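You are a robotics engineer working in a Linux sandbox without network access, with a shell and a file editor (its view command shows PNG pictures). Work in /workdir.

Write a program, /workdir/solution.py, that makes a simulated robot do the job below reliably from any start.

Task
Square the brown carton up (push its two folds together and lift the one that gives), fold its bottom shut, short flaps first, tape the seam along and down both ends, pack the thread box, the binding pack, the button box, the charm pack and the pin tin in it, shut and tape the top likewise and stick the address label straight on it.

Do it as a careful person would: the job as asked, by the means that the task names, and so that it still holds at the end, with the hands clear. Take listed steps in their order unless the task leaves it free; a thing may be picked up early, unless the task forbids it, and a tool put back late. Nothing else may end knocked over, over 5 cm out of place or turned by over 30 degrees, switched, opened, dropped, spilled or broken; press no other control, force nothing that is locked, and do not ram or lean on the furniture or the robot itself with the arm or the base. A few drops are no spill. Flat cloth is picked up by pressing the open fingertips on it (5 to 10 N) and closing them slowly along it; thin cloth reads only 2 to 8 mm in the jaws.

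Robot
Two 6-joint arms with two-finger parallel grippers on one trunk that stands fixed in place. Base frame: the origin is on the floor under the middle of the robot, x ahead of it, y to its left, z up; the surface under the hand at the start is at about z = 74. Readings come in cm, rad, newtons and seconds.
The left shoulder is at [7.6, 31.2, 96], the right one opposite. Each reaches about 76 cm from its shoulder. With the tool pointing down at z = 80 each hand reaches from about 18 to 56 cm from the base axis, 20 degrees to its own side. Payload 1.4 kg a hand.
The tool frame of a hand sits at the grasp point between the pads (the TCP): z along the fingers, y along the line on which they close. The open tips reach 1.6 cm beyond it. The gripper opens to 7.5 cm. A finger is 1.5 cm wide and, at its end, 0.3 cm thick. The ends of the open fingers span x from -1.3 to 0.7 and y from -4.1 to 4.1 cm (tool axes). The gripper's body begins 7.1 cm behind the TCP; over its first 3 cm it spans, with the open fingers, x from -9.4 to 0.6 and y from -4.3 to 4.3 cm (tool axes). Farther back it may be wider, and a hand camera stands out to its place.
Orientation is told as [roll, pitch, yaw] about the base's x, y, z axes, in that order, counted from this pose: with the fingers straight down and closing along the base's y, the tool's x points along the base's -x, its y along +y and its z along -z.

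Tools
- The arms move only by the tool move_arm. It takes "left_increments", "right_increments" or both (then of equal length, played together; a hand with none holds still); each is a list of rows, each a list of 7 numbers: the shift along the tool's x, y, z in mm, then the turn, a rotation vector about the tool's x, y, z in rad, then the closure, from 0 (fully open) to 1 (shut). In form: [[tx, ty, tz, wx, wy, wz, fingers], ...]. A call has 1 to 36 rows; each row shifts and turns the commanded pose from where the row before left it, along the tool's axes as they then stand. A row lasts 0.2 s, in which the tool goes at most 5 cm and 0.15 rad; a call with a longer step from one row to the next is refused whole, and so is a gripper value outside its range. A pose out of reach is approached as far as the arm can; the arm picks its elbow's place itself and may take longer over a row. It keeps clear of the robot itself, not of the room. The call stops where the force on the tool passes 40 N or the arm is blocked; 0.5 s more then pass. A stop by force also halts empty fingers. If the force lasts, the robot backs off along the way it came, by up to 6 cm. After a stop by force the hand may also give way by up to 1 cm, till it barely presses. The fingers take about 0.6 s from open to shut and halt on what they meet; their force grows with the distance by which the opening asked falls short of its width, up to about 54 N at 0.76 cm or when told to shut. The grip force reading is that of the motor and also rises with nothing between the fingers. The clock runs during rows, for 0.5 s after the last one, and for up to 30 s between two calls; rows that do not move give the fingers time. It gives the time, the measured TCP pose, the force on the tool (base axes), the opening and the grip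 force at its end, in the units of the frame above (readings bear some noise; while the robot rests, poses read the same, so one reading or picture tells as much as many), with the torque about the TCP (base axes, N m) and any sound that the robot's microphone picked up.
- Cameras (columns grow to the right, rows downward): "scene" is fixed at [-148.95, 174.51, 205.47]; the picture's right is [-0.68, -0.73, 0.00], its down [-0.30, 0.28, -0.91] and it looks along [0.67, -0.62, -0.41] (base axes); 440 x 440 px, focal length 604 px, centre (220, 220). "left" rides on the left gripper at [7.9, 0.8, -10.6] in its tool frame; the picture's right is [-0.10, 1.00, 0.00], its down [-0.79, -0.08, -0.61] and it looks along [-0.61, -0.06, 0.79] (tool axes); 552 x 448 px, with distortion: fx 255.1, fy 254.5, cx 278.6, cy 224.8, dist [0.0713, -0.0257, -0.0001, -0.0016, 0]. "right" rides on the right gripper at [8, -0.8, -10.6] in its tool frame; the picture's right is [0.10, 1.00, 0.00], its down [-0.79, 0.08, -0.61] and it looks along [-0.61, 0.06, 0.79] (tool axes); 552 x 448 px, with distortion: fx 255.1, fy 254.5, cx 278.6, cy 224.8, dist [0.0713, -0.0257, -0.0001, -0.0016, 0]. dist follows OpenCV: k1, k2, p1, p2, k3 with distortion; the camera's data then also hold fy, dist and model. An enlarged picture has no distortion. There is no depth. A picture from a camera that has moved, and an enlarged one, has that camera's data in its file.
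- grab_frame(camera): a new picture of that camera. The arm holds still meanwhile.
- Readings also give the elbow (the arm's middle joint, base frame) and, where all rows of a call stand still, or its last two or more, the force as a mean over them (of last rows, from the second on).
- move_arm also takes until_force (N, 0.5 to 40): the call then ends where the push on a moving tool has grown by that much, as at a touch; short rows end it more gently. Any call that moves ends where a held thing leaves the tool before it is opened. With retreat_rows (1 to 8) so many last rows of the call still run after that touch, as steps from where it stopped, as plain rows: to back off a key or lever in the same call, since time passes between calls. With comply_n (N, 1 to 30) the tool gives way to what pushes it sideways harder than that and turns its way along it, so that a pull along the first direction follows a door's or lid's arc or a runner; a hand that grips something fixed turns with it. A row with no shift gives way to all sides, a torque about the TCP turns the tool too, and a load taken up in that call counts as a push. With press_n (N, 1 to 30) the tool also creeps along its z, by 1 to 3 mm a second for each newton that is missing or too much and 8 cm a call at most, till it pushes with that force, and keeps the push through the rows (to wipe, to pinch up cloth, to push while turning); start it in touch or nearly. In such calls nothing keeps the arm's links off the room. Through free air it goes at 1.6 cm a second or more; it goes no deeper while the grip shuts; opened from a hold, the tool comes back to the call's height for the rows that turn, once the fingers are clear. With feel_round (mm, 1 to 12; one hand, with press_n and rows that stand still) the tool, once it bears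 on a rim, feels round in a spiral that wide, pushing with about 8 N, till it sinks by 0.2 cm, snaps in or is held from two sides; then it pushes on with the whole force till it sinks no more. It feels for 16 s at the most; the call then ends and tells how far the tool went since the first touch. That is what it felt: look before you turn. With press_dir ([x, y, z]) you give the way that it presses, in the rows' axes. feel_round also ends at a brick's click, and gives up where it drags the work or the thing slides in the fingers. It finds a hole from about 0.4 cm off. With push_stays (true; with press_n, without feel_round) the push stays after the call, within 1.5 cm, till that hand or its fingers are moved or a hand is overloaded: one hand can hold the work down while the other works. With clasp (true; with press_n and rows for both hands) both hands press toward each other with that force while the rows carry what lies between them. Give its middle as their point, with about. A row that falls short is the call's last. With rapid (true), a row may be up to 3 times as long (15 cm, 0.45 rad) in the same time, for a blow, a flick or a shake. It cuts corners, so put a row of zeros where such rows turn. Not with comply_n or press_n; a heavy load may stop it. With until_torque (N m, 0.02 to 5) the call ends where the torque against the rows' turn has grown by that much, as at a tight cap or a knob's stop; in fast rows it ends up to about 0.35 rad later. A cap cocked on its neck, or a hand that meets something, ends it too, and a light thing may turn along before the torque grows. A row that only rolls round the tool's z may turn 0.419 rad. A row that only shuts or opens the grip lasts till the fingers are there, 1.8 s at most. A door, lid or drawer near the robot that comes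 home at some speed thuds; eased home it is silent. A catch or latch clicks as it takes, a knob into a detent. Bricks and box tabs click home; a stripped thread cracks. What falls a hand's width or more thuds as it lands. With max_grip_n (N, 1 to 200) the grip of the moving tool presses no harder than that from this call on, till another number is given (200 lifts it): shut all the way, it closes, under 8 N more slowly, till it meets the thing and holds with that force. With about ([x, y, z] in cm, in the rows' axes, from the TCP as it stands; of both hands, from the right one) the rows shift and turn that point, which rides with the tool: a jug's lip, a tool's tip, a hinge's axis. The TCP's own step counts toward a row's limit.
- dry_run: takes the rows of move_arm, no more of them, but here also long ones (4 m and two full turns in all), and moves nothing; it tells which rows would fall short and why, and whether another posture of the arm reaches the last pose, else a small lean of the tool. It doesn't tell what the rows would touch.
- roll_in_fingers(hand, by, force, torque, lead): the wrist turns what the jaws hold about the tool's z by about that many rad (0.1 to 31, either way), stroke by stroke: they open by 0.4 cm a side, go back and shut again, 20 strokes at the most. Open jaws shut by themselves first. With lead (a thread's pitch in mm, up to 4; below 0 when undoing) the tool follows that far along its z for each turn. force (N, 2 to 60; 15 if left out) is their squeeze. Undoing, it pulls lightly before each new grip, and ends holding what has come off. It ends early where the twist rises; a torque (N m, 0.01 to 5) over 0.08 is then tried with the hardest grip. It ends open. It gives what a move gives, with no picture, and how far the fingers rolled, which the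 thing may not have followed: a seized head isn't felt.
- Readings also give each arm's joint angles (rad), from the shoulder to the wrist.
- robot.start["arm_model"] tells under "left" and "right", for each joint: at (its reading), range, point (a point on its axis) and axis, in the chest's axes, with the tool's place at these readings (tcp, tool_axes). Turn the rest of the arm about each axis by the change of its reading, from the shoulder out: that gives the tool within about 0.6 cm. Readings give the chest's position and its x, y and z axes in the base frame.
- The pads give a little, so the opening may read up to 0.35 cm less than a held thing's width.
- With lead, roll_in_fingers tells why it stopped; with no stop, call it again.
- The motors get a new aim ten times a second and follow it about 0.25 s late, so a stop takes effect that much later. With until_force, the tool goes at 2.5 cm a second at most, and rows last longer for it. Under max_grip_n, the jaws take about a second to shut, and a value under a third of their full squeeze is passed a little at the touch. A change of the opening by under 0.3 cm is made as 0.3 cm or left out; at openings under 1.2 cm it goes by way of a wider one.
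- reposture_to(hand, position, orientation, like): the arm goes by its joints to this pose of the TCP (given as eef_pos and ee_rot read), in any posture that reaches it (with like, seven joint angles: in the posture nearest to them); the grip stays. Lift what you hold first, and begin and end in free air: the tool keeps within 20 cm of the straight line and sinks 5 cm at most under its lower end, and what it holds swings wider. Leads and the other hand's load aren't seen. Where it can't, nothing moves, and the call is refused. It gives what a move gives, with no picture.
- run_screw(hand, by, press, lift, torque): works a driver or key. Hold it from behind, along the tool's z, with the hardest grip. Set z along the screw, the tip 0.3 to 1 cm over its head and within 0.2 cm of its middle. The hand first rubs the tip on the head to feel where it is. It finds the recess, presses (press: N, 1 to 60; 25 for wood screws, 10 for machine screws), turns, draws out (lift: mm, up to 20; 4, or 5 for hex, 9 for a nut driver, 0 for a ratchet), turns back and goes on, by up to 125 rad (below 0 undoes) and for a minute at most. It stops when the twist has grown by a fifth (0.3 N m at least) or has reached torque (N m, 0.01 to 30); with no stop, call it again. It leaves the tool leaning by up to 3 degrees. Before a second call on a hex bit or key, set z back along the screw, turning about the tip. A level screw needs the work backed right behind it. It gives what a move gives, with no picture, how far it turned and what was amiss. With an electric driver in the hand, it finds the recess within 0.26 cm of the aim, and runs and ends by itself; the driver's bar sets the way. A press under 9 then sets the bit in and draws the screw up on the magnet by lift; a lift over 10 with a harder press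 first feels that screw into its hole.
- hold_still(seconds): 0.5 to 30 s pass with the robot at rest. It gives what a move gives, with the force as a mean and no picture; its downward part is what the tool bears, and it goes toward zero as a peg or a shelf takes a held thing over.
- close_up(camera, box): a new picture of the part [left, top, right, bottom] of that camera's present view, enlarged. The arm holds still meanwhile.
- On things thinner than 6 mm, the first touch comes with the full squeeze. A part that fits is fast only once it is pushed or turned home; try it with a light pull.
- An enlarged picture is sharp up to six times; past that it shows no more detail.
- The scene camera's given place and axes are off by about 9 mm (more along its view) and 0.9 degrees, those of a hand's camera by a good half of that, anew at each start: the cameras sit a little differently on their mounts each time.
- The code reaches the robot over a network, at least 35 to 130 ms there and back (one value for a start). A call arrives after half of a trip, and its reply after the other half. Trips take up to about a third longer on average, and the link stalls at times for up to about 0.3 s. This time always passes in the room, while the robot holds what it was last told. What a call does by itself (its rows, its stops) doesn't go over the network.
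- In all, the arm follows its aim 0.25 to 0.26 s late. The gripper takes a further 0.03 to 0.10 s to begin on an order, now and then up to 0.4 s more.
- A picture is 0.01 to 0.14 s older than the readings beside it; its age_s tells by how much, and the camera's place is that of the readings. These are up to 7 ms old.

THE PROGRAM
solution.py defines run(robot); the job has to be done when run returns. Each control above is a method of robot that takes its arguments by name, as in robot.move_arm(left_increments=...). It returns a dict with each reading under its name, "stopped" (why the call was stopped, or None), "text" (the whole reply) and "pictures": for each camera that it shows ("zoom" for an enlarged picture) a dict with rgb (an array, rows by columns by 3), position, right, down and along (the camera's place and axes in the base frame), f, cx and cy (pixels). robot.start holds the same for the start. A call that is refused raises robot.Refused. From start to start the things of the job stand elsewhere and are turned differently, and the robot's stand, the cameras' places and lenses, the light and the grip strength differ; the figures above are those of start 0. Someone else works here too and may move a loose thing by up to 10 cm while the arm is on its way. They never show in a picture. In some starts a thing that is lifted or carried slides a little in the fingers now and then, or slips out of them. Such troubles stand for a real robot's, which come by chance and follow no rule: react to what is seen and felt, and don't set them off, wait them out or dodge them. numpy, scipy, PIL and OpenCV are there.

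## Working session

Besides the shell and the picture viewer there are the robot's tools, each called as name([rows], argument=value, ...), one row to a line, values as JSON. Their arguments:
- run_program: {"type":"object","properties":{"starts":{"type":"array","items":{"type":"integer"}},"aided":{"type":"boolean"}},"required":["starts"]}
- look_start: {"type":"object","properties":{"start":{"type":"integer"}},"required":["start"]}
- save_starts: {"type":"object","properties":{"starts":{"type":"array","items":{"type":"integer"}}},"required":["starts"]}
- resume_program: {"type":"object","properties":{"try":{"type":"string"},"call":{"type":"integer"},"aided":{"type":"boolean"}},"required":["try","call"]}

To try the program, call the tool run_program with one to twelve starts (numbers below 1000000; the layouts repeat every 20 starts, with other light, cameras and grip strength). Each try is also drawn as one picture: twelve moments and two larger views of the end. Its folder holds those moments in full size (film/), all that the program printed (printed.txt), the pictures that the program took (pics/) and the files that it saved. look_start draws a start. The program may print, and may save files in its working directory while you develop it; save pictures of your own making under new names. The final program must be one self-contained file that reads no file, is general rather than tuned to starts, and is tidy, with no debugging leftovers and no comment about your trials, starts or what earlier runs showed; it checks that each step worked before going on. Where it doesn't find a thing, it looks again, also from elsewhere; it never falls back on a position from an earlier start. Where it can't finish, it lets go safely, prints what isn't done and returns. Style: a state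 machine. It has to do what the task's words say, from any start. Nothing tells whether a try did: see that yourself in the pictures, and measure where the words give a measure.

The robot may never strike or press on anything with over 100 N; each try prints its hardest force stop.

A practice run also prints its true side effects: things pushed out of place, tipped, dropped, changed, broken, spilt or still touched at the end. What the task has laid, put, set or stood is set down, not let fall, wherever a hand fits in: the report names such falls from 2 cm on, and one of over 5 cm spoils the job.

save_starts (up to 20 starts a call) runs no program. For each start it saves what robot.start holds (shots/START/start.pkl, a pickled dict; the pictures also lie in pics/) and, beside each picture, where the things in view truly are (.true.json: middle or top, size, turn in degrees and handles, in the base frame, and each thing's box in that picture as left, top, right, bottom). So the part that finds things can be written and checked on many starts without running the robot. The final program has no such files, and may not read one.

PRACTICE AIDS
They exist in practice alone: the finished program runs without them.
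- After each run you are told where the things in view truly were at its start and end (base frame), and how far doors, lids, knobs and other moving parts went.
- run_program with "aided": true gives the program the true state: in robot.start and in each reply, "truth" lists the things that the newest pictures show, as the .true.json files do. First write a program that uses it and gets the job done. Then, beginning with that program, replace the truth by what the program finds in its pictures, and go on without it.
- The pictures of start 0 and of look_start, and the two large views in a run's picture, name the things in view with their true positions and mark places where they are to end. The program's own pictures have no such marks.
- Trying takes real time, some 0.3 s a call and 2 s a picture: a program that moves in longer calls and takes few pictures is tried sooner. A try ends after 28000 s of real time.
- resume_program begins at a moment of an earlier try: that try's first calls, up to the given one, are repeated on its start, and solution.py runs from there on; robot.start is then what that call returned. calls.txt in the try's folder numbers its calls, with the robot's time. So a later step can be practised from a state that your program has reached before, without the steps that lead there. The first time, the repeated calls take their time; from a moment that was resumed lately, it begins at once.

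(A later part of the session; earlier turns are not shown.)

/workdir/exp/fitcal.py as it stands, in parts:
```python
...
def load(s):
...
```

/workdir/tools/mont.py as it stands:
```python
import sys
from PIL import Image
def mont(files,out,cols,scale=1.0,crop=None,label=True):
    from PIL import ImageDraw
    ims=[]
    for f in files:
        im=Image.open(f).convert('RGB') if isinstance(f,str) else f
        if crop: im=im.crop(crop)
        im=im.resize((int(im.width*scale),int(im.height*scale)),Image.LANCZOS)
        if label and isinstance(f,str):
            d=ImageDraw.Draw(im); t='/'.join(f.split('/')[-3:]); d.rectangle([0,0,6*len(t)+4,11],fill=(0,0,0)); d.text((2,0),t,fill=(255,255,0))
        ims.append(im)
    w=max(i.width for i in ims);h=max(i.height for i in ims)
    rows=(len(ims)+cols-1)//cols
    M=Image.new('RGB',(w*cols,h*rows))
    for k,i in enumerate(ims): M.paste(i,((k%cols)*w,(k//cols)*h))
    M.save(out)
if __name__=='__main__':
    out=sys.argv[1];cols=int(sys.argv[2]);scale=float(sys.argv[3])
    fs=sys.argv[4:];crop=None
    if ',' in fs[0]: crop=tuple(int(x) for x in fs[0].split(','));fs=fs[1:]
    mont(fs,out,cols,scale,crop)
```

```bash
cd /workdir
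cat > src/10_base.py <<'E'
"""Squares up a flat carton, tapes its bottom, packs it, tapes its top and labels it.

Lengths are in cm, forces in N, angles in degrees where a name says so and else in rad.
Poses are 4 x 4 matrices in the base frame.
"""
import cv2
import numpy as np
from scipy import ndimage
from scipy.optimize import least_squares
from scipy.spatial.transform import Rotation

TABLE = 74.0                       # height of the mat
SQUARE = 2.54                      # side of a square of the mat's grid
X, Y, Z = np.eye(3)
DOWN = np.diag([-1.0, 1.0, -1.0])  # tool axes with the fingers straight down
JAW = 7.5                          # widest opening
TIP = 1.6                          # how far the fingertips reach beyond the TCP


class Trouble(Exception):
    """A step did not come out as it should."""


# ---------------------------------------------------------------- geometry

def unit(v):
    v = np.asarray(v, float)
    return v / np.linalg.norm(v, axis=-1, keepdims=True)


def turn(vector):
    """Rotation matrix of a rotation vector."""
    return cv2.Rodrigues(np.asarray(vector, float))[0]


def turn_vector(matrix):
    return Rotation.from_matrix(matrix).as_rotvec()


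def about(axis, degrees):
    return turn(np.asarray(axis, float) * np.radians(degrees))


def pose(position=(0, 0, 0), axes=np.eye(3)):
    matrix = np.eye(4)
    matrix[:3, :3] = axes
    matrix[:3, 3] = position
    return matrix


def inverse(matrix):
    return pose(-matrix[:3, :3].T @ matrix[:3, 3], matrix[:3, :3].T)


def apply(matrix, points):
    return np.asarray(points, float) @ matrix[:3, :3].T + matrix[:3, 3]


def shifted(matrix, offset):
    return pose(matrix[:3, 3] + offset, matrix[:3, :3])


def between(a, b, share):
    """The pose that lies the given share of the way from a to b."""
    rotation = a[:3, :3] @ turn(share * turn_vector(a[:3, :3].T @ b[:3, :3]))
    return pose(a[:3, 3] + share * (b[:3, 3] - a[:3, 3]), rotation)


def gap(a, b):
    """Distance and angle between two poses."""
    return (np.linalg.norm(a[:3, 3] - b[:3, 3]),
            np.linalg.norm(turn_vector(a[:3, :3].T @ b[:3, :3])))


def flat_pose(x, y, z, yaw):
    return pose((x, y, z), about(Z, yaw))


def heading(matrix):
    """Direction of a pose's x axis in degrees."""
    return np.degrees(np.arctan2(matrix[1, 0], matrix[0, 0]))


def wrap(value, period=360.0):
    return (value + period / 2) % period - period / 2


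def hand_axes(yaw=0.0, pitch=0.0, roll=0.0):
    """Fingers down, leant to the left by roll and forward by pitch, then turned by yaw."""
    return about(Z, yaw) @ about(Y, -pitch) @ about(X, roll) @ DOWN


def tool_at(point, axes, tool_point=(0, 0, 0)):
    """The tool pose that brings a point of the tool to a point of the room."""
    return pose(np.asarray(point, float) - axes @ np.asarray(tool_point, float), axes)


def nearest_rotation(matrix):
    u, _, vt = np.linalg.svd(matrix)
    return u @ vt

E
cat > src/20_arm.py <<'E'

# ---------------------------------------------------------------- one arm

JOINTS = [0, 1, 3, 4, 5, 6]                                 # the readings that are real joints
STIFFNESS = np.array([80.0, 80.0, 80.0, 10.0, 10.0, 10.0])  # of the motors, N m / rad
FLEX = np.radians([0.0, 0.05, 0.1, 0.35, 0.5, 0.0])         # bending that no reading shows, per N m
LINK_MASS = np.array([0.3, 1.3, 0.9, 0.4, 0.4, 0.65])
UPPER_ARM, FOREARM, FOREARM_KINK, WRIST = 26.4, 25.22, 0.2402, 7.39
WRIST_TO_TCP = np.array([4.4, 0.0, 16.66])


class Arm:
    """Kinematics of one arm, with the errors of its joint readings and of its camera's mount."""

    def __init__(self, name, start):
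        model = start["arm_model"][name]
        chest = np.array(start["chest position"], float)
        self.name = name
        self.side = 1 if name == "left" else -1
        self.home_angles = np.array(model["at"])[JOINTS]
        self.limits = np.array(model["range"])[JOINTS]
        self.points = np.array(model["point"])[JOINTS] + chest
        self.axes = unit(np.array(model["axis"])[JOINTS])
        self.home = pose(np.array(model["tcp"]) + chest, nearest_rotation(np.array(model["tool_axes"]).T))
        self.base = np.array([*self.points[0, :2], self.points[1, 2]])
        self.offsets = np.zeros(6)
        self.mount = np.zeros(6)
        self.load = None               # weight (N) and centre (tool frame) of what the hand carries
        self.take(start)
        self.command = self.read
        self.goal = self.now()
        self.closure = float(np.clip(1 - self.opening / JAW, 0, 1))

    def take(self, reply):
        name = self.name
        self.angles = np.array(reply[name + "_joint angles"])[JOINTS]
        axes = Rotation.from_euler("xyz", reply[name + "_ee_rot"]).as_matrix() @ DOWN
        self.read = pose(reply[name + "_eef_pos"], axes)
        self.opening = reply[name + "_opening"]
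        self.force = np.array(reply.get(name + "_mean force", reply[name + "_wrist_force"]))

    def chain(self, angles):
        """Tool pose, and a point and the direction of each joint's axis."""
        moved = np.eye(4)
        points, axes = [], []
        for point, axis, change in zip(self.points, self.axes, angles - self.home_angles):
            points.append(apply(moved, point))
            axes.append(moved[:3, :3] @ axis)
            rotation = turn(axis * change)
            moved = moved @ pose(point - rotation @ point, rotation)
        return moved @ self.home, np.array(points), np.array(axes)

    def solve(self, tool):
        """Joint angles for a tool pose, and their least distance from a limit (below 0: out of reach)."""
        wrist = apply(tool, -WRIST_TO_TCP) - self.base
        azimuth = np.arctan2(wrist[1], wrist[0])
        axes = turn(-azimuth * Z) @ tool[:3, :3]
        lean = np.arcsin(np.clip(axes[1, 2], -1, 1))
        dip = wrap(np.arctan2(axes[0, 2], axes[2, 2]) - 2.4, 2 * np.pi) + 2.4
        out = np.hypot(wrist[0], wrist[1]) - 2.0 - WRIST * np.sin(dip)
        up = wrist[2] - WRIST * np.cos(dip)
        cosine = (out ** 2 + up ** 2 - UPPER_ARM ** 2 - FOREARM ** 2) / (2 * UPPER_ARM * FOREARM)
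        bend = np.arccos(np.clip(cosine, -1, 1))
        shoulder = np.arctan2(out, up) - np.arctan2(FOREARM * np.sin(bend), UPPER_ARM + FOREARM * np.cos(bend))
        elbow = bend + FOREARM_KINK
        rest = (turn((dip - np.pi) * Y) @ turn(lean * X) @ DOWN).T @ axes
        angles = np.array([-self.side * azimuth, shoulder, elbow, dip - shoulder - elbow,
                           np.pi / 2 + self.side * lean, -self.side * np.arctan2(rest[1, 0], rest[0, 0])])
        room = min(np.min(angles - self.limits[:, 0]), np.min(self.limits[:, 1] - angles), 1 - cosine)
        return angles, room

    @staticmethod
    def torques(points, axes, at, force):
        return np.einsum("ij,ij->i", axes, np.cross(at - points, force)) / 100

    def load_torques(self, tool, points, axes):
        if self.load is None:
            return np.zeros(6)
        weight, centre = self.load
        return self.torques(points, axes, apply(tool, centre), -weight * Z)

    def sag(self, tool, points, axes):
        """How far each joint bends under the arm's own weight and its load."""
        centres = [points[0], points[1:3].mean(0), points[2:4].mean(0), points[4], points[5],
                   apply(tool, (-4, 0, -8))]
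        total = self.load_torques(tool, points, axes)
        for link, (mass, centre) in enumerate(zip(LINK_MASS, centres)):
            total[:link + 1] += self.torques(points, axes, centre, -9.81 * mass * Z)[:link + 1]
        return FLEX * total

    def changed(self, tool, angles, change):
        """The tool pose after a small change of the joint angles."""
        return self.chain(angles + change)[0] @ inverse(self.chain(angles)[0]) @ tool

    def now(self):
        """Where the tool truly is."""
        return self.changed(self.read, self.angles, self.offsets + self.sag(*self.chain(self.angles)))

    def aim(self, tool, push=None):
        """The command under which the tool rests at a pose while it pushes with (force, tool point)."""
        angles, _ = self.solve(tool)
        reached, points, axes = self.chain(angles)
        torques = -self.load_torques(reached, points, axes)
        change = -self.offsets - self.sag(reached, points, axes)
        if push is not None:
            pushing = self.torques(points, axes, apply(reached, push[1]), push[0])
            torques = torques + pushing
            change = change + FLEX * pushing
        return self.changed(tool, angles, change + torques / STIFFNESS)

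E
cat > src/30_view.py <<'E'

# ---------------------------------------------------------------- pictures

class View:
    """A picture with the camera that took it."""

    def __init__(self, picture):
        self.rgb = np.ascontiguousarray(picture["rgb"])
        axes = nearest_rotation(np.array([picture["right"], picture["down"], picture["along"]], float).T)
        self.told = pose(picture["position"], axes)
        self.camera = self.told
        self.focal = np.array([picture["f"], picture.get("fy", picture["f"])], float)
        self.centre = np.array([picture["cx"], picture["cy"]], float) - 0.5
        self.distortion = np.array(picture.get("dist", np.zeros(5)), float)
        self.size = np.array(self.rgb.shape[1::-1])

    @property
    def eye(self):
        return self.camera[:3, 3]

    def own_rays(self, pixels):
        """Directions of pixels in the camera's axes."""
        points = ((np.asarray(pixels, float) - self.centre) / self.focal).reshape(-1, 1, 2)
        plain = cv2.undistortPointsIter(points, np.eye(3), self.distortion, None, None, (3, 20, 1e-6))[:, 0]
        return np.c_[plain, np.ones(len(plain))]

    def on_level(self, pixels, height):
        """Where pixels meet a level plane."""
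        rays = self.own_rays(pixels) @ self.camera[:3, :3].T
        return self.eye + rays * ((height - self.eye[2]) / np.minimum(rays[:, 2:], -1e-3))

    def project(self, points):
        local = (np.asarray(points, float) - self.eye) @ self.camera[:3, :3]
        depth = np.maximum(local[..., 2], 1e-3)
        x, y = local[..., 0] / depth, local[..., 1] / depth
        k1, k2, p1, p2, _ = self.distortion
        r2 = np.minimum(x * x + y * y, 2.5)
        radial = 1 + k1 * r2 + k2 * r2 * r2
        bent = np.stack([x * radial + 2 * p1 * x * y + p2 * (r2 + 2 * x * x),
                         y * radial + p1 * (r2 + 2 * y * y) + 2 * p2 * x * y], -1)
        return np.clip(bent * self.focal + self.centre, -1e4, 1e4)

    def mat(self):
        """Mask of the green mat."""
        r, g, b = cv2.split(cv2.GaussianBlur(self.rgb.astype(np.float32), (0, 0), 1.5) + 4)
        green = ((g > 1.12 * r) & (b > 0.62 * g) & (b < 1.1 * g) & (g > 25)).astype(np.uint8)
        return cv2.morphologyEx(green, cv2.MORPH_CLOSE, np.ones((5, 5), np.uint8))

    def grid_ridges(self):
        """Rays to points on the mat's lines, and the normals of the planes through those lines."""
        grey = np.log(self.rgb[..., 0].astype(float) + self.rgb[..., 1] + 10)
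        gx, gy, xx, xy, yy = (ndimage.gaussian_filter(grey, 1.3, order=order)
                              for order in ((0, 1), (1, 0), (0, 2), (1, 1), (2, 0)))
        root = np.hypot((xx - yy) / 2, xy)
        across, lengthwise = root - (xx + yy) / 2, root + (xx + yy) / 2
        angle = 0.5 * np.arctan2(2 * xy, xx - yy)
        step = (gy * np.cos(angle) - gx * np.sin(angle)) / np.maximum(across, 1e-9)
        inside = cv2.erode(self.mat(), np.ones((7, 7), np.uint8), borderValue=0) > 0
        keep = inside & (across > 0.007) & (np.abs(step) < 0.55) & (np.abs(lengthwise) < 0.35 * across)
        if keep.sum() < 300:
            return None
        rows, columns = np.nonzero(keep)
        along = np.c_[np.cos(angle[keep]), np.sin(angle[keep])]
        pixels = np.c_[columns, rows] + step[keep, None] * along[:, ::-1] * (-1, 1)
        rays = self.own_rays(pixels)
        return rays, unit(np.cross(rays, self.own_rays(pixels + along)))


def fit_grid(ridges, guess, focal, yaw=None, span=2.5):
    """The camera's axes and place in the frame of the mat's grid (x and y up to whole squares)."""
    rays, normals = ridges
    steep = unit(rays @ guess[:3, :3].T)[:, 2] < -0.35
    rays, normals = rays[steep], normals[steep]
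    if len(rays) < 300:
        return None
    if yaw is None:
        seen = normals @ guess[:3, :3].T
        yaw = np.angle(np.exp(4j * np.arctan2(seen[:, 0], -seen[:, 1])).sum()) / 4
    axes = turn(-yaw * Z) @ guess[:3, :3]
    for scale in (0.15, 0.1, 0.06, 0.05, 0.04, 0.04):
        seen = normals @ axes.T
        family = (np.abs(seen[:, 1]) >= np.abs(seen[:, 0])).astype(int)
        lines = np.eye(3)[1 - family]
        error = (seen * lines).sum(1)
        slope = np.cross(seen, lines)
        weighted = slope / (1 + (error[:, None] / scale) ** 2) ** 2
        axes = turn(-np.linalg.solve(weighted.T @ slope + 0.5 * np.eye(3), weighted.T @ error)) @ axes
    rays, family = rays[np.abs(error) < 0.12], family[np.abs(error) < 0.12]
    across = np.eye(3)[family]
    seen = rays @ axes.T
    reach = (seen * across).sum(1) / -seen[:, 2]
    heights = guess[2, 3] - TABLE + np.arange(-span, span, 0.05)
    waves = np.exp(2j * np.pi / SQUARE * np.outer(heights, reach)) / (1 + unit(seen)[:, 2] ** -4)
    waves = waves @ across[:, :2]
    best = np.abs(waves).sum(1).argmax()
    place = np.r_[-np.angle(waves[best]) / (2 * np.pi) * SQUARE, heights[best]]
    for scale in (3, 2, 1.5, 1, 1, 0.7, 0.5, 0.5, 0.5):
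        seen = rays @ axes.T
        reach = (seen * across).sum(1) / -seen[:, 2]
        gradient = place[2] * (across + np.outer(reach, Z)) / -seen[:, 2:]
        pixel = np.linalg.norm((gradient @ axes)[:, :2], axis=1) / focal + 1e-9
        error = wrap(place[family] + place[2] * reach, SQUARE) / pixel
        slope = np.c_[across[:, :2], reach, np.cross(seen, gradient)] / pixel[:, None]
        clear = SQUARE / pixel > 7
        weighted = slope * (clear / (1 + (error / scale) ** 2) ** 2)[:, None]
        normal = weighted.T @ slope + 1e-3 * np.eye(6)
        step = -np.linalg.solve(normal, weighted.T @ error)
        place, axes = place + step[:3], turn(step[3:]) @ axes
    good = clear & (np.abs(error) < 0.7)
    spread = np.sqrt(np.diag(np.linalg.inv(normal)))
    if min(np.bincount(family[good], minlength=2)) < 120 or good.sum() < 0.68 * clear.sum():
        return None
    if spread[:3].max() > 0.05:
        return None
    return pose(place, axes), yaw


class Calibration:
    """Finds the arms' joint and camera errors, and the mat's pose, from sightings of the grid."""

    JOINT_SPREAD = np.radians([0.5, 0.7, 0.7, 2.0, 2.5, 3.5])
    MOUNT_SPREAD = np.array([0.008, 0.008, 0.008, 0.35, 0.35, 0.5])

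    def __init__(self, arms):
        self.arms = arms
        self.sightings = []
        self.mat = None                # yaw and the two phases of the grid
        self.settled = False

    def camera(self, arm, view, offsets, mount):
        tool = arm.chain(view.angles + offsets + view.sag)[0] @ view.unread
        mounted = view.mounted
        return tool @ pose(mounted[:3, 3] + mount[3:], turn(mount[:3]) @ mounted[:3, :3])

    def place(self, arm, view):
        """Gives a hand's picture its best camera pose."""
        chain = arm.chain(arm.angles)
        view.arm, view.angles, view.sag, view.opening = arm, arm.angles, arm.sag(*chain), arm.opening
        view.unread = inverse(chain[0]) @ arm.read
        view.mounted = inverse(arm.read) @ view.told
        view.grid = None
        guess = self.camera(arm, view, arm.offsets, arm.mount)
        ridges = view.grid_ridges()
        tilts = [(0, 0)] if self.settled else [(0, 0), (3, 0), (-3, 0), (0, 3), (0, -3)]
        for tilt in tilts if ridges else []:
            tilted = pose(guess[:3, 3], turn(np.radians([*tilt, 0])) @ guess[:3, :3])
            yaw = self.mat[0] if self.mat is not None else None
            found = fit_grid(ridges, tilted, view.focal[0], yaw, 0.6 if self.settled else 2.5)
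            if found:
                view.grid = found[0]
                if self.mat is None:
                    self.mat = np.array([found[1], 0.0, 0.0])
                break
        self.refresh(view)

    def miss(self, grid, camera, mat):
        """Turn and shift by which a sighting of the grid differs from a camera pose."""
        frame = turn(mat[0] * Z)
        shift = grid[:3, 3] - (camera[:3, 3] - (40, 0, TABLE)) @ frame
        shift[:2] = wrap(shift[:2] - mat[1:], SQUARE)
        return turn_vector(frame @ grid[:3, :3] @ camera[:3, :3].T), frame @ shift

    def refresh(self, view):
        view.camera = self.camera(view.arm, view, view.arm.offsets, view.arm.mount)
        view.exact = False
        if self.settled and view.grid is not None:
            rotation, shift = self.miss(view.grid, view.camera, self.mat)
            if np.linalg.norm(rotation) < 0.035 and np.linalg.norm(shift) < 0.8:
                view.camera = pose(view.eye + shift, turn(rotation) @ view.camera[:3, :3])
                view.exact = True

    def misses(self, values):
        rows = []
        for view in self.sightings:
            own = values[3:15] if view.arm is self.arms[0] else values[15:]
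            camera = self.camera(view.arm, view, own[:6], own[6:])
            rows.append(np.concatenate(self.miss(view.grid, camera, values[:3])))
        return np.array(rows)

    def solve(self, views):
        """Fits all errors to the views; returns how many of them agree for each arm."""
        self.sightings += [view for view in views if view.grid is not None]
        if not self.sightings:
            return [0, 0]
        spread = np.tile(np.r_[self.JOINT_SPREAD, self.MOUNT_SPREAD], 2)
        noise = np.array([0.004, 0.004, 0.0025, 0.08, 0.08, 0.09])

        def fit(values, used):
            def residuals(v):
                return np.r_[(self.misses(v) / noise * used).ravel(), v[3:] / spread]
            scale = np.r_[0.01, 0.3, 0.3, spread]
            return least_squares(residuals, values, loss="soft_l1", f_scale=2.5, x_scale=scale,
                                 ftol=1e-4, max_nfev=15).x

        values = np.r_[self.mat, np.concatenate([np.r_[arm.offsets, arm.mount] for arm in self.arms])]
        if not self.settled:
            values = fit(values, np.array([1, 1, 1, 0, 0, 1]))
            shifts = self.misses(values)[:, 3:] @ turn(values[0] * Z)
            values[1:3] += np.angle(np.exp(2j * np.pi / SQUARE * shifts[:, :2]).sum(0)) * SQUARE / (2 * np.pi)
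        values = fit(values, np.ones(6))
        self.mat = values[:3]
        for arm, own in zip(self.arms, values[3:].reshape(2, 12)):
            arm.offsets, arm.mount = own[:6], own[6:]
        agree = np.abs(self.misses(values) / noise).max(1) < 4
        counts = [sum(ok for ok, view in zip(agree, self.sightings) if view.arm is arm) for arm in self.arms]
        self.settled = self.settled or (min(counts) >= 5 and agree.mean() > 0.7)
        return counts

E
cat > src/40_rig.py <<'E'

# ---------------------------------------------------------------- moving

class Way:
    """A waypoint: tool pose, opening of the jaws (None: as it is) and push (force, tool point)."""

    def __init__(self, tool, opening=None, push=None):
        self.tool, self.opening, self.push = tool, opening, push


class Rig:
    """Both arms and the cameras, in true coordinates."""

    def __init__(self, robot):
        self.robot = robot
        self.left, self.right = self.arms = Arm("left", robot.start), Arm("right", robot.start)
        self.calibration = Calibration(self.arms)
        self.pushes = {arm: None for arm in self.arms}

    def take(self, reply):
        for arm in self.arms:
            arm.take(reply)
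        return reply

    def rows(self, arm, ways, counts):
        """The rows that lead an arm through its waypoints, and the state after each."""
        rows, states = [], []
        command, goal, push, closure = arm.command, arm.goal, self.pushes[arm], arm.closure
        for way, count in zip(ways, counts):
            target = closure if way.opening is None else float(np.clip(1 - way.opening / JAW, 0, 1))
            before = np.zeros(3) if push is None else np.asarray(push[0], float)
            after = np.zeros(3) if way.push is None else np.asarray(way.push[0], float)
            point = (way.push or push or (None, np.zeros(3)))[1]
            for share in np.arange(1, count + 1) / count:
                tool = between(goal, way.tool, share)
                pushing = (before + share * (after - before), point)
                aimed = arm.aim(tool, pushing)
                distance, angle = gap(command, aimed)
                if distance > 4.9 or angle > 0.148:
                    aimed = between(command, aimed, min(4.9 / (distance + 1e-9), 0.148 / (angle + 1e-9)))
                step = inverse(command) @ aimed
                fingers = closure + share * (target - closure)
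                rows.append([float(v) for v in (*step[:3, 3] * 10, *turn_vector(step[:3, :3]), fingers)])
                command = aimed
                states.append((command, tool, pushing, fingers))
            goal, push, closure = way.tool, way.push, target
        return rows, states

    def move(self, paths, speed=15.0, spin=35.0, rest=0, **options):
        """Leads the arms through their waypoints together, at so many cm and degrees a second."""
        paths = {arm: [w if isinstance(w, Way) else Way(w) for w in (p if isinstance(p, list) else [p])]
                 for arm, p in paths.items()}
        length = max(len(ways) for ways in paths.values())
        counts = np.ones(length, int)
        for arm, ways in paths.items():
            ways += [ways[-1]] * (length - len(ways) + rest)
            goal, aimed = arm.goal, arm.command
            for index, way in enumerate(ways[:length]):
                following = arm.aim(way.tool, way.push)
                distance, angle = np.maximum(gap(goal, way.tool), gap(aimed, following))
                needed = max(distance / speed, np.degrees(angle) / spin) / 0.2
                counts[index] = max(counts[index], int(np.ceil(needed - 0.05)))
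                goal, aimed = way.tool, following
        counts = [*counts, *[1] * rest]
        plans = {arm: self.rows(arm, ways, counts) for arm, ways in paths.items()}
        total = sum(counts)
        for first in range(0, total, 36):
            last = min(first + 36, total)
            rows = {arm.name + "_increments": plan[0][first:last] for arm, plan in plans.items()}
            reply = self.take(self.robot.move_arm(**rows, **options))
            for arm, plan in plans.items():
                arm.command, arm.goal, self.pushes[arm], arm.closure = plan[1][last - 1]
            if reply["stopped"]:
                for arm in plans:
                    arm.command, arm.goal, self.pushes[arm] = arm.read, arm.now(), None
                raise Trouble("an arm was stopped: " + reply["stopped"])
        return reply

    def grip(self, openings, **options):
        """Sets the jaws and gives them time."""
        ways = {arm: Way(arm.goal, opening, self.pushes[arm]) for arm, opening in openings.items()}
        return self.move(ways, rest=3, **options)

    def look(self, arm):
        view = View(self.robot.grab_frame(camera=arm.name)["pictures"][arm.name])
        self.calibration.place(arm, view)
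        return view

E
cat > exp/dev.py <<'E'

# ======== dev helpers
import builtins, pickle, os
np.set_printoptions(precision=2, suppress=True, linewidth=220)
def print(*a):
    with open('log.txt', 'a') as f: builtins.print(*a, file=f)
class Spy:
    def __init__(s, robot):
        s._r = robot; s.start = robot.start; s.Refused = robot.Refused; s.n = 0; s.truth = robot.start.get('truth'); s.last = robot.start
    def __getattr__(s, name):
        f = getattr(s._r, name)
        def call(**k):
            r = f(**k); s.n += 1
            if r.get('truth'): s.truth = r['truth']
            if 'time_s' in r: s.last = r
            for line in r['text'].split('\n'):
                if any(w in line for w in ('sound', 'heard', 'short', 'stopped', 'left the', 'slid')): print('   !', s.n, line[:250])
            return r
        return call
SHOT = [0]
def shot(rig, tag, centre=None, size=22):
    robot = rig.robot; v = View(robot.start['pictures']['scene'] if 'scene' in robot.start.get('pictures', {}) else rig.scene_pic)
    c = np.array(centre if centre is not None else (40, -10, 86.)); uv = v.project(c); h = max(37, v.focal[0] * size / np.linalg.norm(c - v.eye)); h = min(h, 220)
    uv = np.clip(uv, h, 440 - h)
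    r = robot.close_up(camera='scene', box=[int(uv[0] - h), int(uv[1] - h), int(uv[0] + h), int(uv[1] + h)])
    SHOT[0] += 1; os.makedirs('s', exist_ok=True)
    cv2.imwrite(f's/{SHOT[0]:02d}_{tag}.png', r['pictures']['zoom']['rgb'][..., ::-1])
def things(rig): return {t['name']: t for t in (rig.robot.truth or [])}
def state(rig, tag=''):
    T = things(rig); s = f'[{rig.robot.n} t={rig.robot.last["time_s"]}] {tag}:'
    for n in ('brown carton', 'red tape gun'):
        if n in T: s += f' {n.split()[-1]} {T[n]["centre"]} yaw {T[n]["yaw"]} tilt {T[n]["tilt"]};'
    s += ' ' + ' '.join(''.join(w[0] for w in n.split()[2:]).replace('f', 'F', 1 if 'front' in n else 0) + '=' + str(int(t['now'])) for n, t in sorted(T.items()) if 'now' in t)
    for a in rig.arms:
        d = a.now(); s += f'\n      {a.name[0]} at {d[:3,3]} err {d[:3,3]-a.goal[:3,3]} rot {np.degrees(turn_vector(d[:3,:3]@a.goal[:3,:3].T)).round(1)} F {a.force.round(1)} op {a.opening}'
    print(s)
E
cat > tools/build.py <<'E'
import sys,glob
parts=[open(f).read() for f in sorted(glob.glob('/workdir/src/*.py'))]
extra=sys.argv[1:]
if extra: parts+=[open('/workdir/exp/dev.py').read()]+[open(f).read() for f in extra]
src=''.join(parts).rstrip()+'\n'
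compile(src,'solution.py','exec')
open('/workdir/solution.py','w').write(src)
E
cat > tools/lib.py <<'E'
import glob,pickle,sys,os,time,json
for _f in sorted(glob.glob('/workdir/src/*.py')): exec(compile(open(_f).read(),_f,'exec'))
np.set_printoptions(precision=2,suppress=True,linewidth=220)
def start(s): return pickle.load(open(f'/workdir/shots/{s}/start.pkl','rb'))
E
cat > /tmp/t.py <<'E'
exec(open('/workdir/tools/lib.py').read())
for s in(16,0,4):
    D=pickle.load(open(f'runs/005_start{s}/log.pkl','rb'));st=start(s);tcp={}
    for trial,sel in enumerate((slice(0,36),slice(0,7),slice(10,17),slice(20,27))):
        arms=Arm('left',st),Arm('right',st);C=Calibration(arms);V=[];t=time.time()
        for a in arms:
            for l in [l for l in D['log'] if l['h']==a.name][sel]:
                a.take(l['read']);v=View(l['pic']);C.place(a,v);V.append(v)
        t1=time.time();n=C.solve(V)
        P=[]
        for a in arms:
            for l in [l for l in D['log'] if l['h']==a.name]: a.take(l['read']);P.append(a.now()[:3,3])
        P=np.array(P).reshape(2,-1,3);tcp[trial]=P
        print(s,n,len(V),round(t1-t,1),round(time.time()-t1,1),C.mat,np.degrees(arms[0].offsets),np.degrees(arms[1].offsets),'d',(P-tcp[0]).mean(1).ravel(),np.abs(P-tcp[0]).max())
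E
python3 /tmp/t.py
```

```text
16 [np.int64(35), np.int64(33)] 72 3.5 5.4 [-0.01 11.07 -1.95] [ 0.18 -0.48 -0.47 -1.63 -0.41 -4.65] [-1.18 -0.83  0.11 -1.28 -2.94 -0.07] d [0. 0. 0. 0. 0. 0.] 0.0
16 [np.int64(7), np.int64(6)] 14 0.6 1.1 [-0.01  6.01  3.04] [-0.1  -0.77 -0.23 -1.81 -0.82 -4.74] [-1.12 -0.95  0.16 -1.2  -2.99  0.  ] d [ 0.    0.07  0.08 -0.04  0.06  0.04] 0.17629934581307793
16 [np.int64(7), np.int64(7)] 14 0.6 1.1 [-0.    0.79 -4.6 ] [ 0.02 -0.54 -0.46 -1.65 -0.26 -4.59] [-0.78 -0.32 -0.14 -1.57 -2.76  0.06] d [ 0.04  0.12  0.02  0.23  0.16 -0.17] 0.30545219296591597
16 [np.int64(7), np.int64(6)] 14 0.7 1.1 [-0.    3.38 -7.17] [ 0.01 -0.45 -0.25 -1.85 -0.22 -4.67] [-0.79 -0.8  -0.06 -1.31 -3.17  0.01] d [ 0.02  0.15 -0.12  0.15  0.28  0.05] 0.3790597689941819
0 [np.int64(36), np.int64(35)] 72 3.6 4.6 [0.01 0.81 0.34] [-0.77 -0.42 -0.42 -0.41 -0.16  0.31] [ 0.71 -0.51 -0.35 -2.52  0.05 -2.62] d [0. 0. 0. 0. 0. 0.] 0.0
0 [np.int64(7), np.int64(7)] 14 0.7 1.0 [ 0.01 -4.19  0.4 ] [-0.66 -0.65 -0.2  -0.44 -0.05  0.24] [ 0.54 -0.82 -0.02 -2.64 -0.21 -2.59] d [-0.09 -0.01  0.04 -0.07 -0.04  0.05] 0.15758402534572724
0 [np.int64(7), np.int64(7)] 14 0.7 1.3 [ 0.01 -1.71  0.39] [-0.72 -0.38 -0.85 -0.23 -0.17  0.28] [ 0.56 -0.57 -0.19 -2.61 -0.04 -2.58] d [ 0.09 -0.07  0.16 -0.02 -0.07 -0.03] 0.21005720996011235
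0 [np.int64(7), np.int64(7)] 14 0.7 1.2 [ 0.01  0.81 -2.09] [-0.75 -0.17 -0.58 -0.28 -0.22  0.25] [ 0.67 -0.53 -0.18 -2.7   0.17 -2.61] d [-0.   -0.03 -0.09  0.   -0.05 -0.07] 0.15277382899392933
4 [np.int64(34), np.int64(34)] 72 3.2 4.2 [ 0.11  2.49 -8.16] [-6.23 -0.79 -0.08 -1.84  0.42 -2.26] [ 5.55 -0.75  0.35  0.81 -0.95  1.88] d [0. 0. 0. 0. 0. 0.] 0.0
4 [np.int64(7), np.int64(7)] 14 0.6 0.8 [ 0.02 -4.9  -0.17] [-1.11 -0.84 -0.21 -1.67  0.49 -2.05] [ 0.7  -0.56  0.48  0.62 -0.95  2.03] d [-1.18 -3.14  0.08  0.32 -2.53 -0.15] 4.26212933235297
4 [np.int64(7), np.int64(7)] 14 0.5 0.9 [ 0.02  0.15 -0.11] [-1.01 -0.89  0.21 -1.97  0.8  -2.02] [ 0.84 -0.61  0.42  0.55 -0.74  1.91] d [-1.25 -3.11 -0.08  0.37 -2.51 -0.1 ] 4.242187063547465
4 [np.int64(7), np.int64(7)] 14 0.6 0.9 [ 0.02  2.71 -0.05] [-1.06 -0.54 -0.57 -1.59  0.68 -2.25] [ 0.54 -1.03  0.81  0.69 -1.1   2.03] d [-1.07 -3.15  0.05  0.17 -2.58 -0.06] 4.281899798532972
```

```bash
cd /workdir
python3 - <<'E'
import re
s=open('src/30_view.py').read()
s=s.replace("""            values = fit(values, np.array([1, 1, 1, 0, 0, 1]))
""","""            values[0] -= np.median(self.misses(values)[:, 2])
            values = fit(values, np.array([1, 1, 1, 0, 0, 1]))
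""")
open('src/30_view.py','w').write(s)
E
cat > exp/common.py <<'E'
SURVEY=[(33,28,96,0,0,0),(38,16,92,-45,5,10),(46,22,95,-70,10,-20),(47,36,90,-10,-5,-25),(36,42,88,50,15,10),(30,32,90,60,25,-20),(32,20,98,10,-10,-10)]
def setup(robot):
    rig=Rig(Spy(robot)); rig.scene_pic=robot.start['pictures']['scene']; views=[]
    for x,y,z,yaw,pitch,roll in SURVEY:
        rig.move({a:pose((x,y*a.side-(8 if a.side<0 else 0),z),hand_axes(yaw*a.side,pitch,roll*a.side)) for a in rig.arms},speed=22,spin=40)
        views+=[rig.look(a) for a in rig.arms]
    print('cal',rig.calibration.solve(views),rig.calibration.mat,[np.degrees(a.offsets) for a in rig.arms])
    for a in rig.arms: a.goal=a.now()
    return rig
def see(rig,tag,centre=None,size=24):
    shot(rig,tag,centre,size); state(rig,tag)
E
cat > exp/e4.py <<'E'
def square(rig,over=105,verbose=True):
    L,R=rig.arms
    aL=hand_axes(0,0,-45);aR=hand_axes(0,0,22);tl=(-.1,0,1.6);tr=(-.1,-3.75,0.9);x=38.5
    rig.move({L:[Way(tool_at((x,5,80),aL,tl),0),tool_at((x,4.3,74.3),aL,tl)],R:[Way(tool_at((x,-37.2,84),aR,tr),7.5),tool_at((x,-37.2,74.8),aR,tr)]})
    if verbose: see(rig,'ready',(40,-15,80),28)
    def at(th,f,down=1.0):
        t=np.radians(th);fold=np.array([x,-20-16*np.cos(t),74.5+16*np.sin(t)]);left=np.array([x,3.2,74.3]);d=unit(fold-left)
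        slide=np.array([0,np.cos(t),-np.sin(t)])*np.clip((th-30)/40,0,1.5)
        return {L:Way(tool_at(left,aL,tl),push=(d*(1,1,0)*f-Z*down,tl)),R:Way(tool_at(fold+slide,aR,tr),push=(-d*f,tr))}
    rig.move(at(1,4),speed=5); 
    if verbose: see(rig,'push',(40,-15,80),28)
    for th,f in((8,4),(20,3),(35,2),(50,1.5),(70,1),(90,1),(over,1)):
        rig.move(at(th,f),speed=6)
        if verbose: see(rig,f'th{th}',(40,-15,82),28)
    return at
def run(robot):
    rig=setup(robot);L,R=rig.arms
    at=square(rig)
    for th in(90,80,70,55):
        rig.move(at(th,0),speed=6); see(rig,f'back{th}',(40,-15,82),28)
    rig.robot.hold_still(seconds=10); see(rig,'end',(40,-15,82),28)
E
python3 tools/build.py exp/common.py exp/e4.py
```

```text
(no output)
```

run_program(starts=[16], aided=true)

```text
start 16: the program crashed; ended at 35 s after 42 calls; force stops 1, the hardest at 40 N; side effects: kit carton is still touched; kit carton right is still touched; kit carton left is still touched; picture: runs/007_start16/film.png
truly, at the start (base frame, cm): brown carton middle [39.5, -8.5, 74.2], turned -90.0 degrees; thread box middle [56.0, 25.0, 76.1], turned -90.0 degrees; brown carton inside top [35.0, -8.5, 82.3], turned -90.0 degrees; binding pack middle [47.0, 25.0, 75.6], turned -90.0 degrees; button box middle [38.0, 26.0, 75.9], turned -90.0 degrees; charm pack middle [53.0, 14.3, 75.8], turned -90.0 degrees; pin tin middle [41.0, 14.5, 75.7], turned -90.0 degrees; address label middle [59.9, -31.0, 81.5], turned -90.0 degrees; brown carton front bottom flap middle [30.4, -8.5, 74.2], turned to 0.0 degrees (shut 90.0, open 0.0); brown carton left bottom flap middle [30.8, -5.0, 74.8], turned to 0.0 degrees (shut 90.0, open 0.0); brown carton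 left wall middle [39.5, -5.0, 74.8], turned to 2.0 degrees (shut 90.0, open 0.0); brown carton back bottom flap middle [30.4, -24.5, 75.1], turned to 0.0 degrees (shut 90.0, open 0.0); order board middle [47.0, 20.5, 74.3], turned -90.0 degrees; brown carton back wall middle [39.5, -24.5, 75.1], turned to 178.0 degrees (shut 90.0, open 0.0); brown carton right bottom flap middle [30.8, -28.0, 74.5], turned to -0.0 degrees (shut 90.0, open 0.0); brown carton right wall middle [39.5, -28.0, 74.5], turned to 2.0 degrees (shut 90.0, open 0.0)
truly, at the end (base frame, cm): brown carton middle [41.7, -5.7, 74.9], turned -105.0 degrees; thread box middle [56.0, 25.0, 76.1], turned -90.0 degrees; brown carton inside top [37.5, -4.1, 83.0], turned -105.0 degrees; binding pack middle [47.0, 25.0, 75.6], turned -90.0 degrees; button box middle [38.0, 26.0, 75.9], turned -90.0 degrees; charm pack middle [53.0, 14.3, 75.8], turned -90.0 degrees; pin tin middle [41.0, 14.5, 75.7], turned -90.0 degrees; address label middle [59.9, -31.0, 81.5], turned -90.0 degrees; brown carton right wall middle [37.4, -22.1, 81.7], turned to 45.1 degrees (shut 90.0, open 0.0); brown carton left wall middle [43.3, 0.4, 80.5], turned to 45.1 degrees (shut 90.0, open 0.0); brown carton back wall middle [39.0, -15.9, 87.3], turned to 134.9 degrees (shut 90.0, open 0.0); brown carton right bottom flap middle [29.0, -19.8, 81.7], turned to -0.0 degrees (shut 90.0, open 0.0); brown carton back bottom flap middle [30.2, -13.6, 87.3], turned to 0.0 degrees (shut 90.0, open 0.0); brown carton left bottom flap middle [34.9, 2.6, 80.5], turned to 0.0 degrees (shut 90.0, open 0.0); brown carton left top flap middle [51.8, -1.8, 80.5], turned to 0.0 degrees (shut 90.0, open 0.0); brown carton right top flap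 middle [45.9, -24.3, 81.7], turned to -0.0 degrees (shut 90.0, open 0.0)
truly, parts that move: brown carton front bottom flap turns from 90 (shut) to 0 (open) degrees: 0 at the start, 0 to 0 on the way, 0 at the end; brown carton left bottom flap turns from 90 (shut) to 0 (open) degrees: 0 at the start, 0 to 0 on the way, 0 at the end; brown carton left wall turns from 90 (shut) to 0 (open) degrees: 2 at the start, 2 to 45.1 on the way, 45.1 at the end; brown carton back bottom flap turns from 90 (shut) to 0 (open) degrees: 0 at the start, 0 to 0 on the way, 0 at the end; brown carton back wall turns from 90 (shut) to 0 (open) degrees: 178 at the start, 134.9 to 178 on the way, 134.9 at the end; brown carton right bottom flap turns from 90 (shut) to 0 (open) degrees: -0 at the start, -0 to -0 on the way, -0 at the end; brown carton right wall turns from 90 (shut) to 0 (open) degrees: 2 at the start, 2 to 45.1 on the way, 45.1 at the end; brown carton right top flap turns from 90 (shut) to 0 (open) degrees: -0 at the start, -0 to -0 on the way, -0 at the end
Traceback (most recent call last):
  File "solution.py", line 575, in run
    rig.move(at(th,0),speed=6); see(rig,f'back{th}',(40,-15,82),28)
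    ~~~~~~~~^^^^^^^^^^^^^^^^^^
  File "solution.py", line 496, in move
    raise Trouble("an arm was stopped: " + reply["stopped"])
<run_path>.Trouble: an arm was stopped: stopped in row 3 (right hand): the force on the tool passed its limit at 40 N (the readings are from after the stop); the commanded pose is now the measured one
```

```bash
cd /workdir; cat > tools/last.sh <<'E'
#!/bin/bash
# usage: last.sh [cols scale] : show log of the last run and montage of its shots
D=$(ls -td /workdir/runs/*/ | head -1); echo $D
cut -c1-220 $D/log.txt | ${FILTER:-cat}; tail -5 $D/printed.txt
ls $D/s/*.png >/dev/null 2>&1 && python3 /workdir/tools/mont.py /workdir/v/a.png ${1:-5} ${2:-0.8} $(ls $D/s/*.png)
E
chmod +x tools/last.sh; tools/last.sh
```

```text
/workdir/runs/007_start16/
   ! 7 left hand out of reach, approached as far as the arm can: row 5 (row 5: joint 4 at its end (1 is at the shoulder); short by 0.6 cm and 0.035 rad)
   ! 7 right hand out of reach, approached as far as the arm can: row 5 (row 5: joint 4 at its end (1 is at the shoulder); short by 0.8 cm and 0.052 rad)
cal [np.int64(6), np.int64(6)] [-0.   -6.71  8.05] [array([-0.26, -0.84, -0.11, -1.91, -0.55, -4.79]), array([-0.78, -0.41, -0.59, -1.13, -2.76,  0.21])]
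[23 t=20.2] ready: carton [39.5, -8.5, 74.2] yaw -90.0 tilt 0; bbf=0 bw=178 lbf=0 ltf=0 lw=2 rbf=0 rtf=0 rw=2
      l at [40.08  5.15 75.29] err [ 1.68 -0.28 -0.14] rot [ 0.7 -2.7  6.3] F [-5.   8.5 13.3] op 0.0
      r at [ 37.83 -33.07  76.71] err [-0.57  0.99 -0.32] rot [-4.2 -5.3 -6.6] F [-1.6  0.   9.7] op 7.48
[25 t=21.7] push: carton [39.5, -8.5, 74.2] yaw -90.0 tilt 0; bbf=0 bw=178 lbf=0 ltf=0 lw=2 rbf=0 rtf=0 rw=2
      l at [40.65  4.36 75.37] err [ 2.25  0.03 -0.06] rot [ 0.3 -2.6  6.5] F [-1.3 10.3  9.2] op 0.0
      r at [ 37.96 -32.75  76.69] err [-0.44  0.11 -0.33] rot [-4.9 -4.6 -7.3] F [-1.5 -7.4  9.8] op 7.51
[27 t=22.8] th8: carton [40.7, -8.5, 74.3] yaw -92.0 tilt 1; bbf=0 bw=178 lbf=0 ltf=0 lw=2 rbf=0 rtf=0 rw=2
      l at [40.77  4.25 75.35] err [ 2.37 -0.08 -0.08] rot [ 0.2 -3.1  6.4] F [-3.7 12.8 13.2] op 0.0
      r at [ 38.02 -32.17  77.25] err [-0.38  0.53 -1.71] rot [-5.  -5.  -6.6] F [ 2.9 -7.1 -0.6] op 7.51
[29 t=24.1] th20: carton [40.7, -8.5, 75.3] yaw -93.0 tilt 6; bbf=0 bw=178 lbf=0 ltf=0 lw=2 rbf=0 rtf=0 rw=2
      l at [40.79  4.28 75.32] err [ 2.39 -0.05 -0.11] rot [ 0.3 -3.1  6.5] F [-1.3 12.2 13.9] op 0.0
      r at [ 37.76 -31.82  80.4 ] err [-0.64  0.08 -1.81] rot [-6.9 -5.7 -6.5] F [ 1.9 -5.9 -0.6] op 7.51
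[31 t=25.7] th35: carton [41.3, -8.5, 76.3] yaw -94.0 tilt 11; bbf=0 bw=178 lbf=0 ltf=0 lw=2 rbf=0 rtf=0 rw=2
      l at [41.98  4.12 75.39] err [ 3.58 -0.21 -0.04] rot [ 0.5 -6.   7.4] F [-1.6  8.2 10.4] op 0.0
      r at [ 37.91 -31.07  83.62] err [-0.49 -1.21 -2.23] rot [-10.9  -5.9  -6.5] F [ 0.2 -8.8  0.8] op 7.51
[33 t=27.2] th50: carton [41.4, -8.2, 77.2] yaw -95.0 tilt 15; bbf=0 bw=178 lbf=0 ltf=0 lw=2 rbf=0 rtf=0 rw=2
      l at [42.37  4.14 75.37] err [ 3.97 -0.19 -0.07] rot [ 0.7 -6.9  7.7] F [ 0.2  8.6 10.9] op 0.0
      r at [ 37.81 -29.98  86.2 ] err [-0.59 -3.16 -2.41] rot [-16.1  -5.8  -7. ] F [ -0.7 -12.3   2. ] op 7.51
[35 t=28.9] th70: carton [41.5, -7.0, 77.9] yaw -98.0 tilt 19; bbf=0 bw=178 lbf=0 ltf=0 lw=2 rbf=0 rtf=0 rw=2
      l at [43.05  5.11 75.39] err [ 4.65  0.78 -0.04] rot [ 1.4 -7.2  9.1] F [-0.7 12.4 12.1] op 0.0
      r at [ 36.61 -27.53  88.09] err [-1.79 -5.54 -2.75] rot [-23.   -3.1  -7.5] F [ -4.3 -16.7   4. ] op 7.51
[37 t=30.7] th90: carton [41.9, -6.3, 77.4] yaw -100.0 tilt 16; bbf=0 bw=165 lbf=0 ltf=0 lw=14 rbf=0 rtf=0 rw=14
      l at [43.59  5.8  75.41] err [ 5.19  1.47 -0.02] rot [ 2.5 -7.8 10.4] F [-0.3 16.6 14.3] op 0.0
      r at [ 36.52 -25.44  89.11] err [-1.88 -8.58 -2.13] rot [-28.3  -2.3  -8.6] F [ -4.2 -24.8  11. ] op 7.51
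[39 t=32.2] th105: carton [42.3, -4.9, 78.3] yaw -101.0 tilt 21; bbf=0 bw=178 lbf=0 ltf=0 lw=2 rbf=0 rtf=0 rw=2
      l at [44.15  6.69 75.39] err [ 5.75  2.36 -0.04] rot [ 3.6 -7.9 11.7] F [-0.7 19.9 17.9] op 0.0
      r at [ 36.29 -24.3   88.73] err [ -2.11 -11.19  -2.01] rot [-33.1  -0.7  -9.6] F [ -8.5 -31.1  14.4] op 7.51
[41 t=33.8] back90: carton [41.7, -5.2, 77.3] yaw -104.0 tilt 16; bbf=0 bw=167 lbf=0 ltf=0 lw=12 rbf=0 rtf=0 rw=12
      l at [44.16  6.71 75.4 ] err [ 5.76  2.38 -0.03] rot [ 3.9 -8.  11.9] F [ 0.3 17.8 16.9] op 0.0
      r at [ 34.53 -24.39  88.33] err [-3.87 -7.53 -2.91] rot [-28.1   2.2  -7.2] F [ -3.4 -18.2   7.4] op 7.51
   ! 42 stopped in row 3 (right hand): the force on the tool passed its limit at 40 N (the readings are from after the stop); the commanded pose is now the measured one
    rig.move(at(th,0),speed=6); see(rig,f'back{th}',(40,-15,82),28)
    ~~~~~~~~^^^^^^^^^^^^^^^^^^
  File "solution.py", line 496, in move
    raise Trouble("an arm was stopped: " + reply["stopped"])
<run_path>.Trouble: an arm was stopped: stopped in row 3 (right hand): the force on the tool passed its limit at 40 N (the readings are from after the stop); the commanded pose is now the measured one
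```

View /workdir/v/a.png

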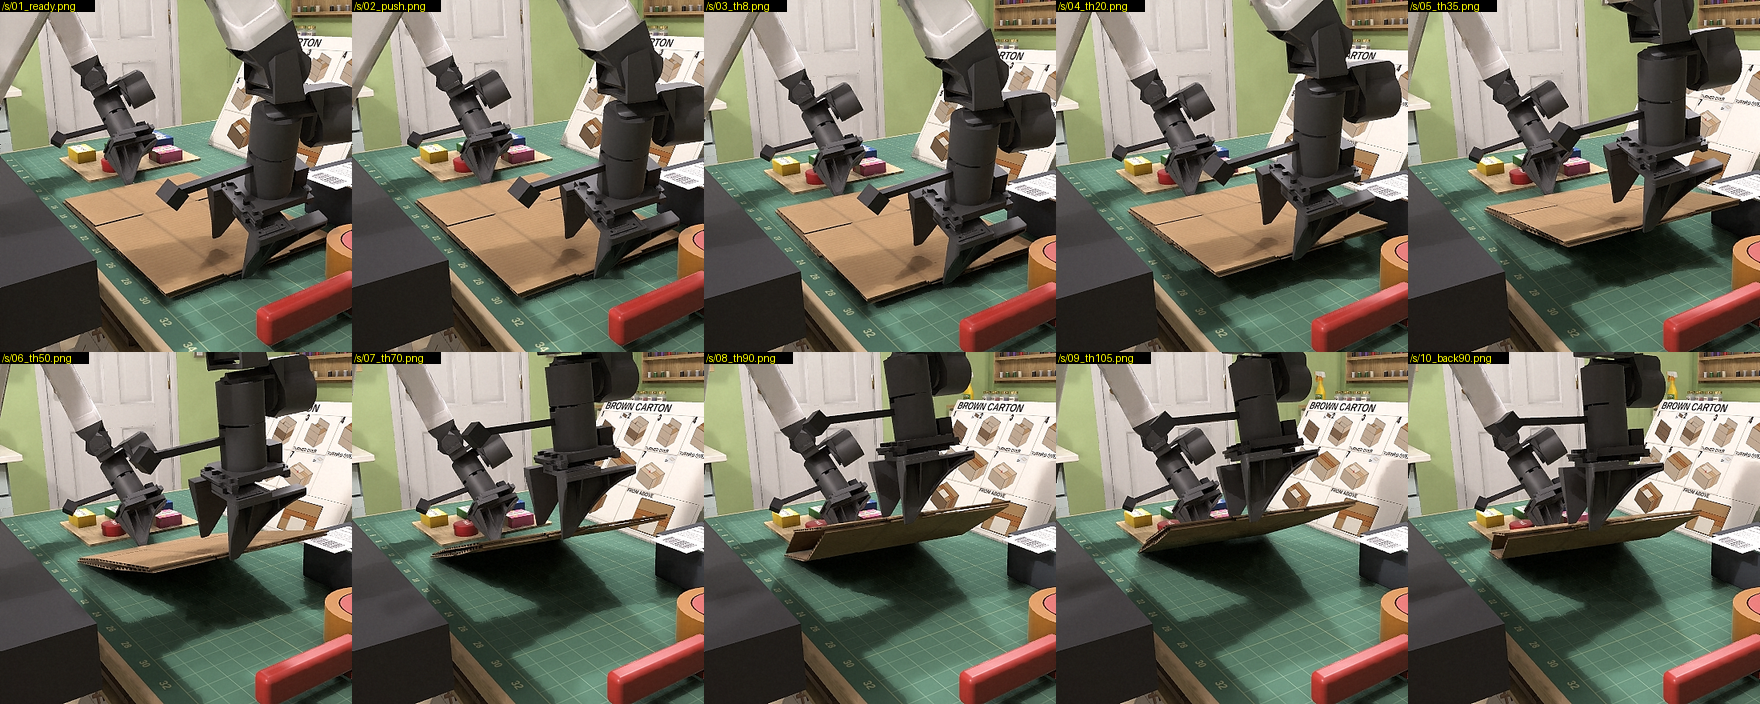

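```bash
cd /workdir; python3 - <<'E'
s=open('src/40_rig.py').read()
s=s.replace("""                aimed = arm.aim(tool, pushing)
""","""                aimed = arm.aim(tool, pushing)
                if arm.solve(aimed)[1] < 0.005:
                    raise Trouble("the %s hand cannot reach %s" % (arm.name, tool[:3, 3].round(1)))
""")
s=s.replace("""            if reply["stopped"]:
                for arm in plans:
                    arm.command, arm.goal, self.pushes[arm] = arm.read, arm.now(), None
                raise Trouble("an arm was stopped: " + reply["stopped"])
""","""            if reply["stopped"] or "out of reach" in reply["text"]:
                for arm in plans:
                    arm.command, arm.goal, self.pushes[arm] = arm.read, arm.now(), None
                raise Trouble("an arm was stopped: " + (reply["stopped"] or "out of reach"))
""")
open('src/40_rig.py','w').write(s)
s=open('exp/common.py').read()
s=s.replace("(46,22,95,-70,10,-20)","(46,22,93,-70,15,-10)").replace("(47,36,90,-10,-5,-25)","(45,36,89,-10,5,-20)").replace("(32,20,98,10,-10,-10)","(32,20,95,10,0,-10)")
open('exp/common.py','w').write(s)
E
cat > /tmp/t.py <<'E'
exec(open('/workdir/tools/lib.py').read());exec(open('exp/common.py').read())
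st=start(16)
for a in Arm('left',st),Arm('right',st):
    print([round(a.solve(pose((x,y*a.side-(8 if a.side<0 else 0),z),hand_axes(yaw*a.side,pitch,roll*a.side)))[1],2) for x,y,z,yaw,pitch,roll in SURVEY])
E
python3 /tmp/t.py
cat > exp/e4.py <<'E'
def run(robot):
    rig=setup(robot);L,R=rig.arms
    aL=hand_axes(0,0,-45);aR=hand_axes(0,0,0);tl=(-.1,0,1.6);tr=(-.1,0,1.0);x=39.5
    rig.move({L:[Way(tool_at((x,5,80),aL,tl),0),tool_at((x,4.3,74.2),aL,tl)],R:[Way(tool_at((x,-37.5,84),aR,tr),0),tool_at((x,-37.5,74.9),aR,tr)]})
    see(rig,'ready',(40,-15,80),28)
    def at(th,f,down=2.0):
        t=np.radians(th);fold=np.array([x,-20.4-16*np.cos(t),74.4+16*np.sin(t)]);left=np.array([x,3.2,74.2]);d=unit(fold-left)
        return {L:Way(tool_at(left,aL,tl),push=(d*(1,1,0)*f-Z*down,tl)),R:Way(tool_at(fold,aR,tr),push=(-d*f,tr))}
    for th,f in((2,3),(2,8),(3,12),(4,12),(5,16),(6,20),(8,20),(12,20),(20,15)):
        rig.move(at(th,f),speed=4,spin=10,rest=2); see(rig,f'th{th}f{f}',(40,-15,82),28)
E
python3 tools/build.py exp/common.py exp/e4.py
```

```text
[np.float64(0.28), np.float64(0.53), np.float64(0.15), np.float64(0.26), np.float64(0.7), np.float64(0.48), np.float64(0.41)]
[np.float64(0.28), np.float64(0.59), np.float64(0.1), np.float64(0.08), np.float64(0.72), np.float64(0.56), np.float64(0.36)]
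```

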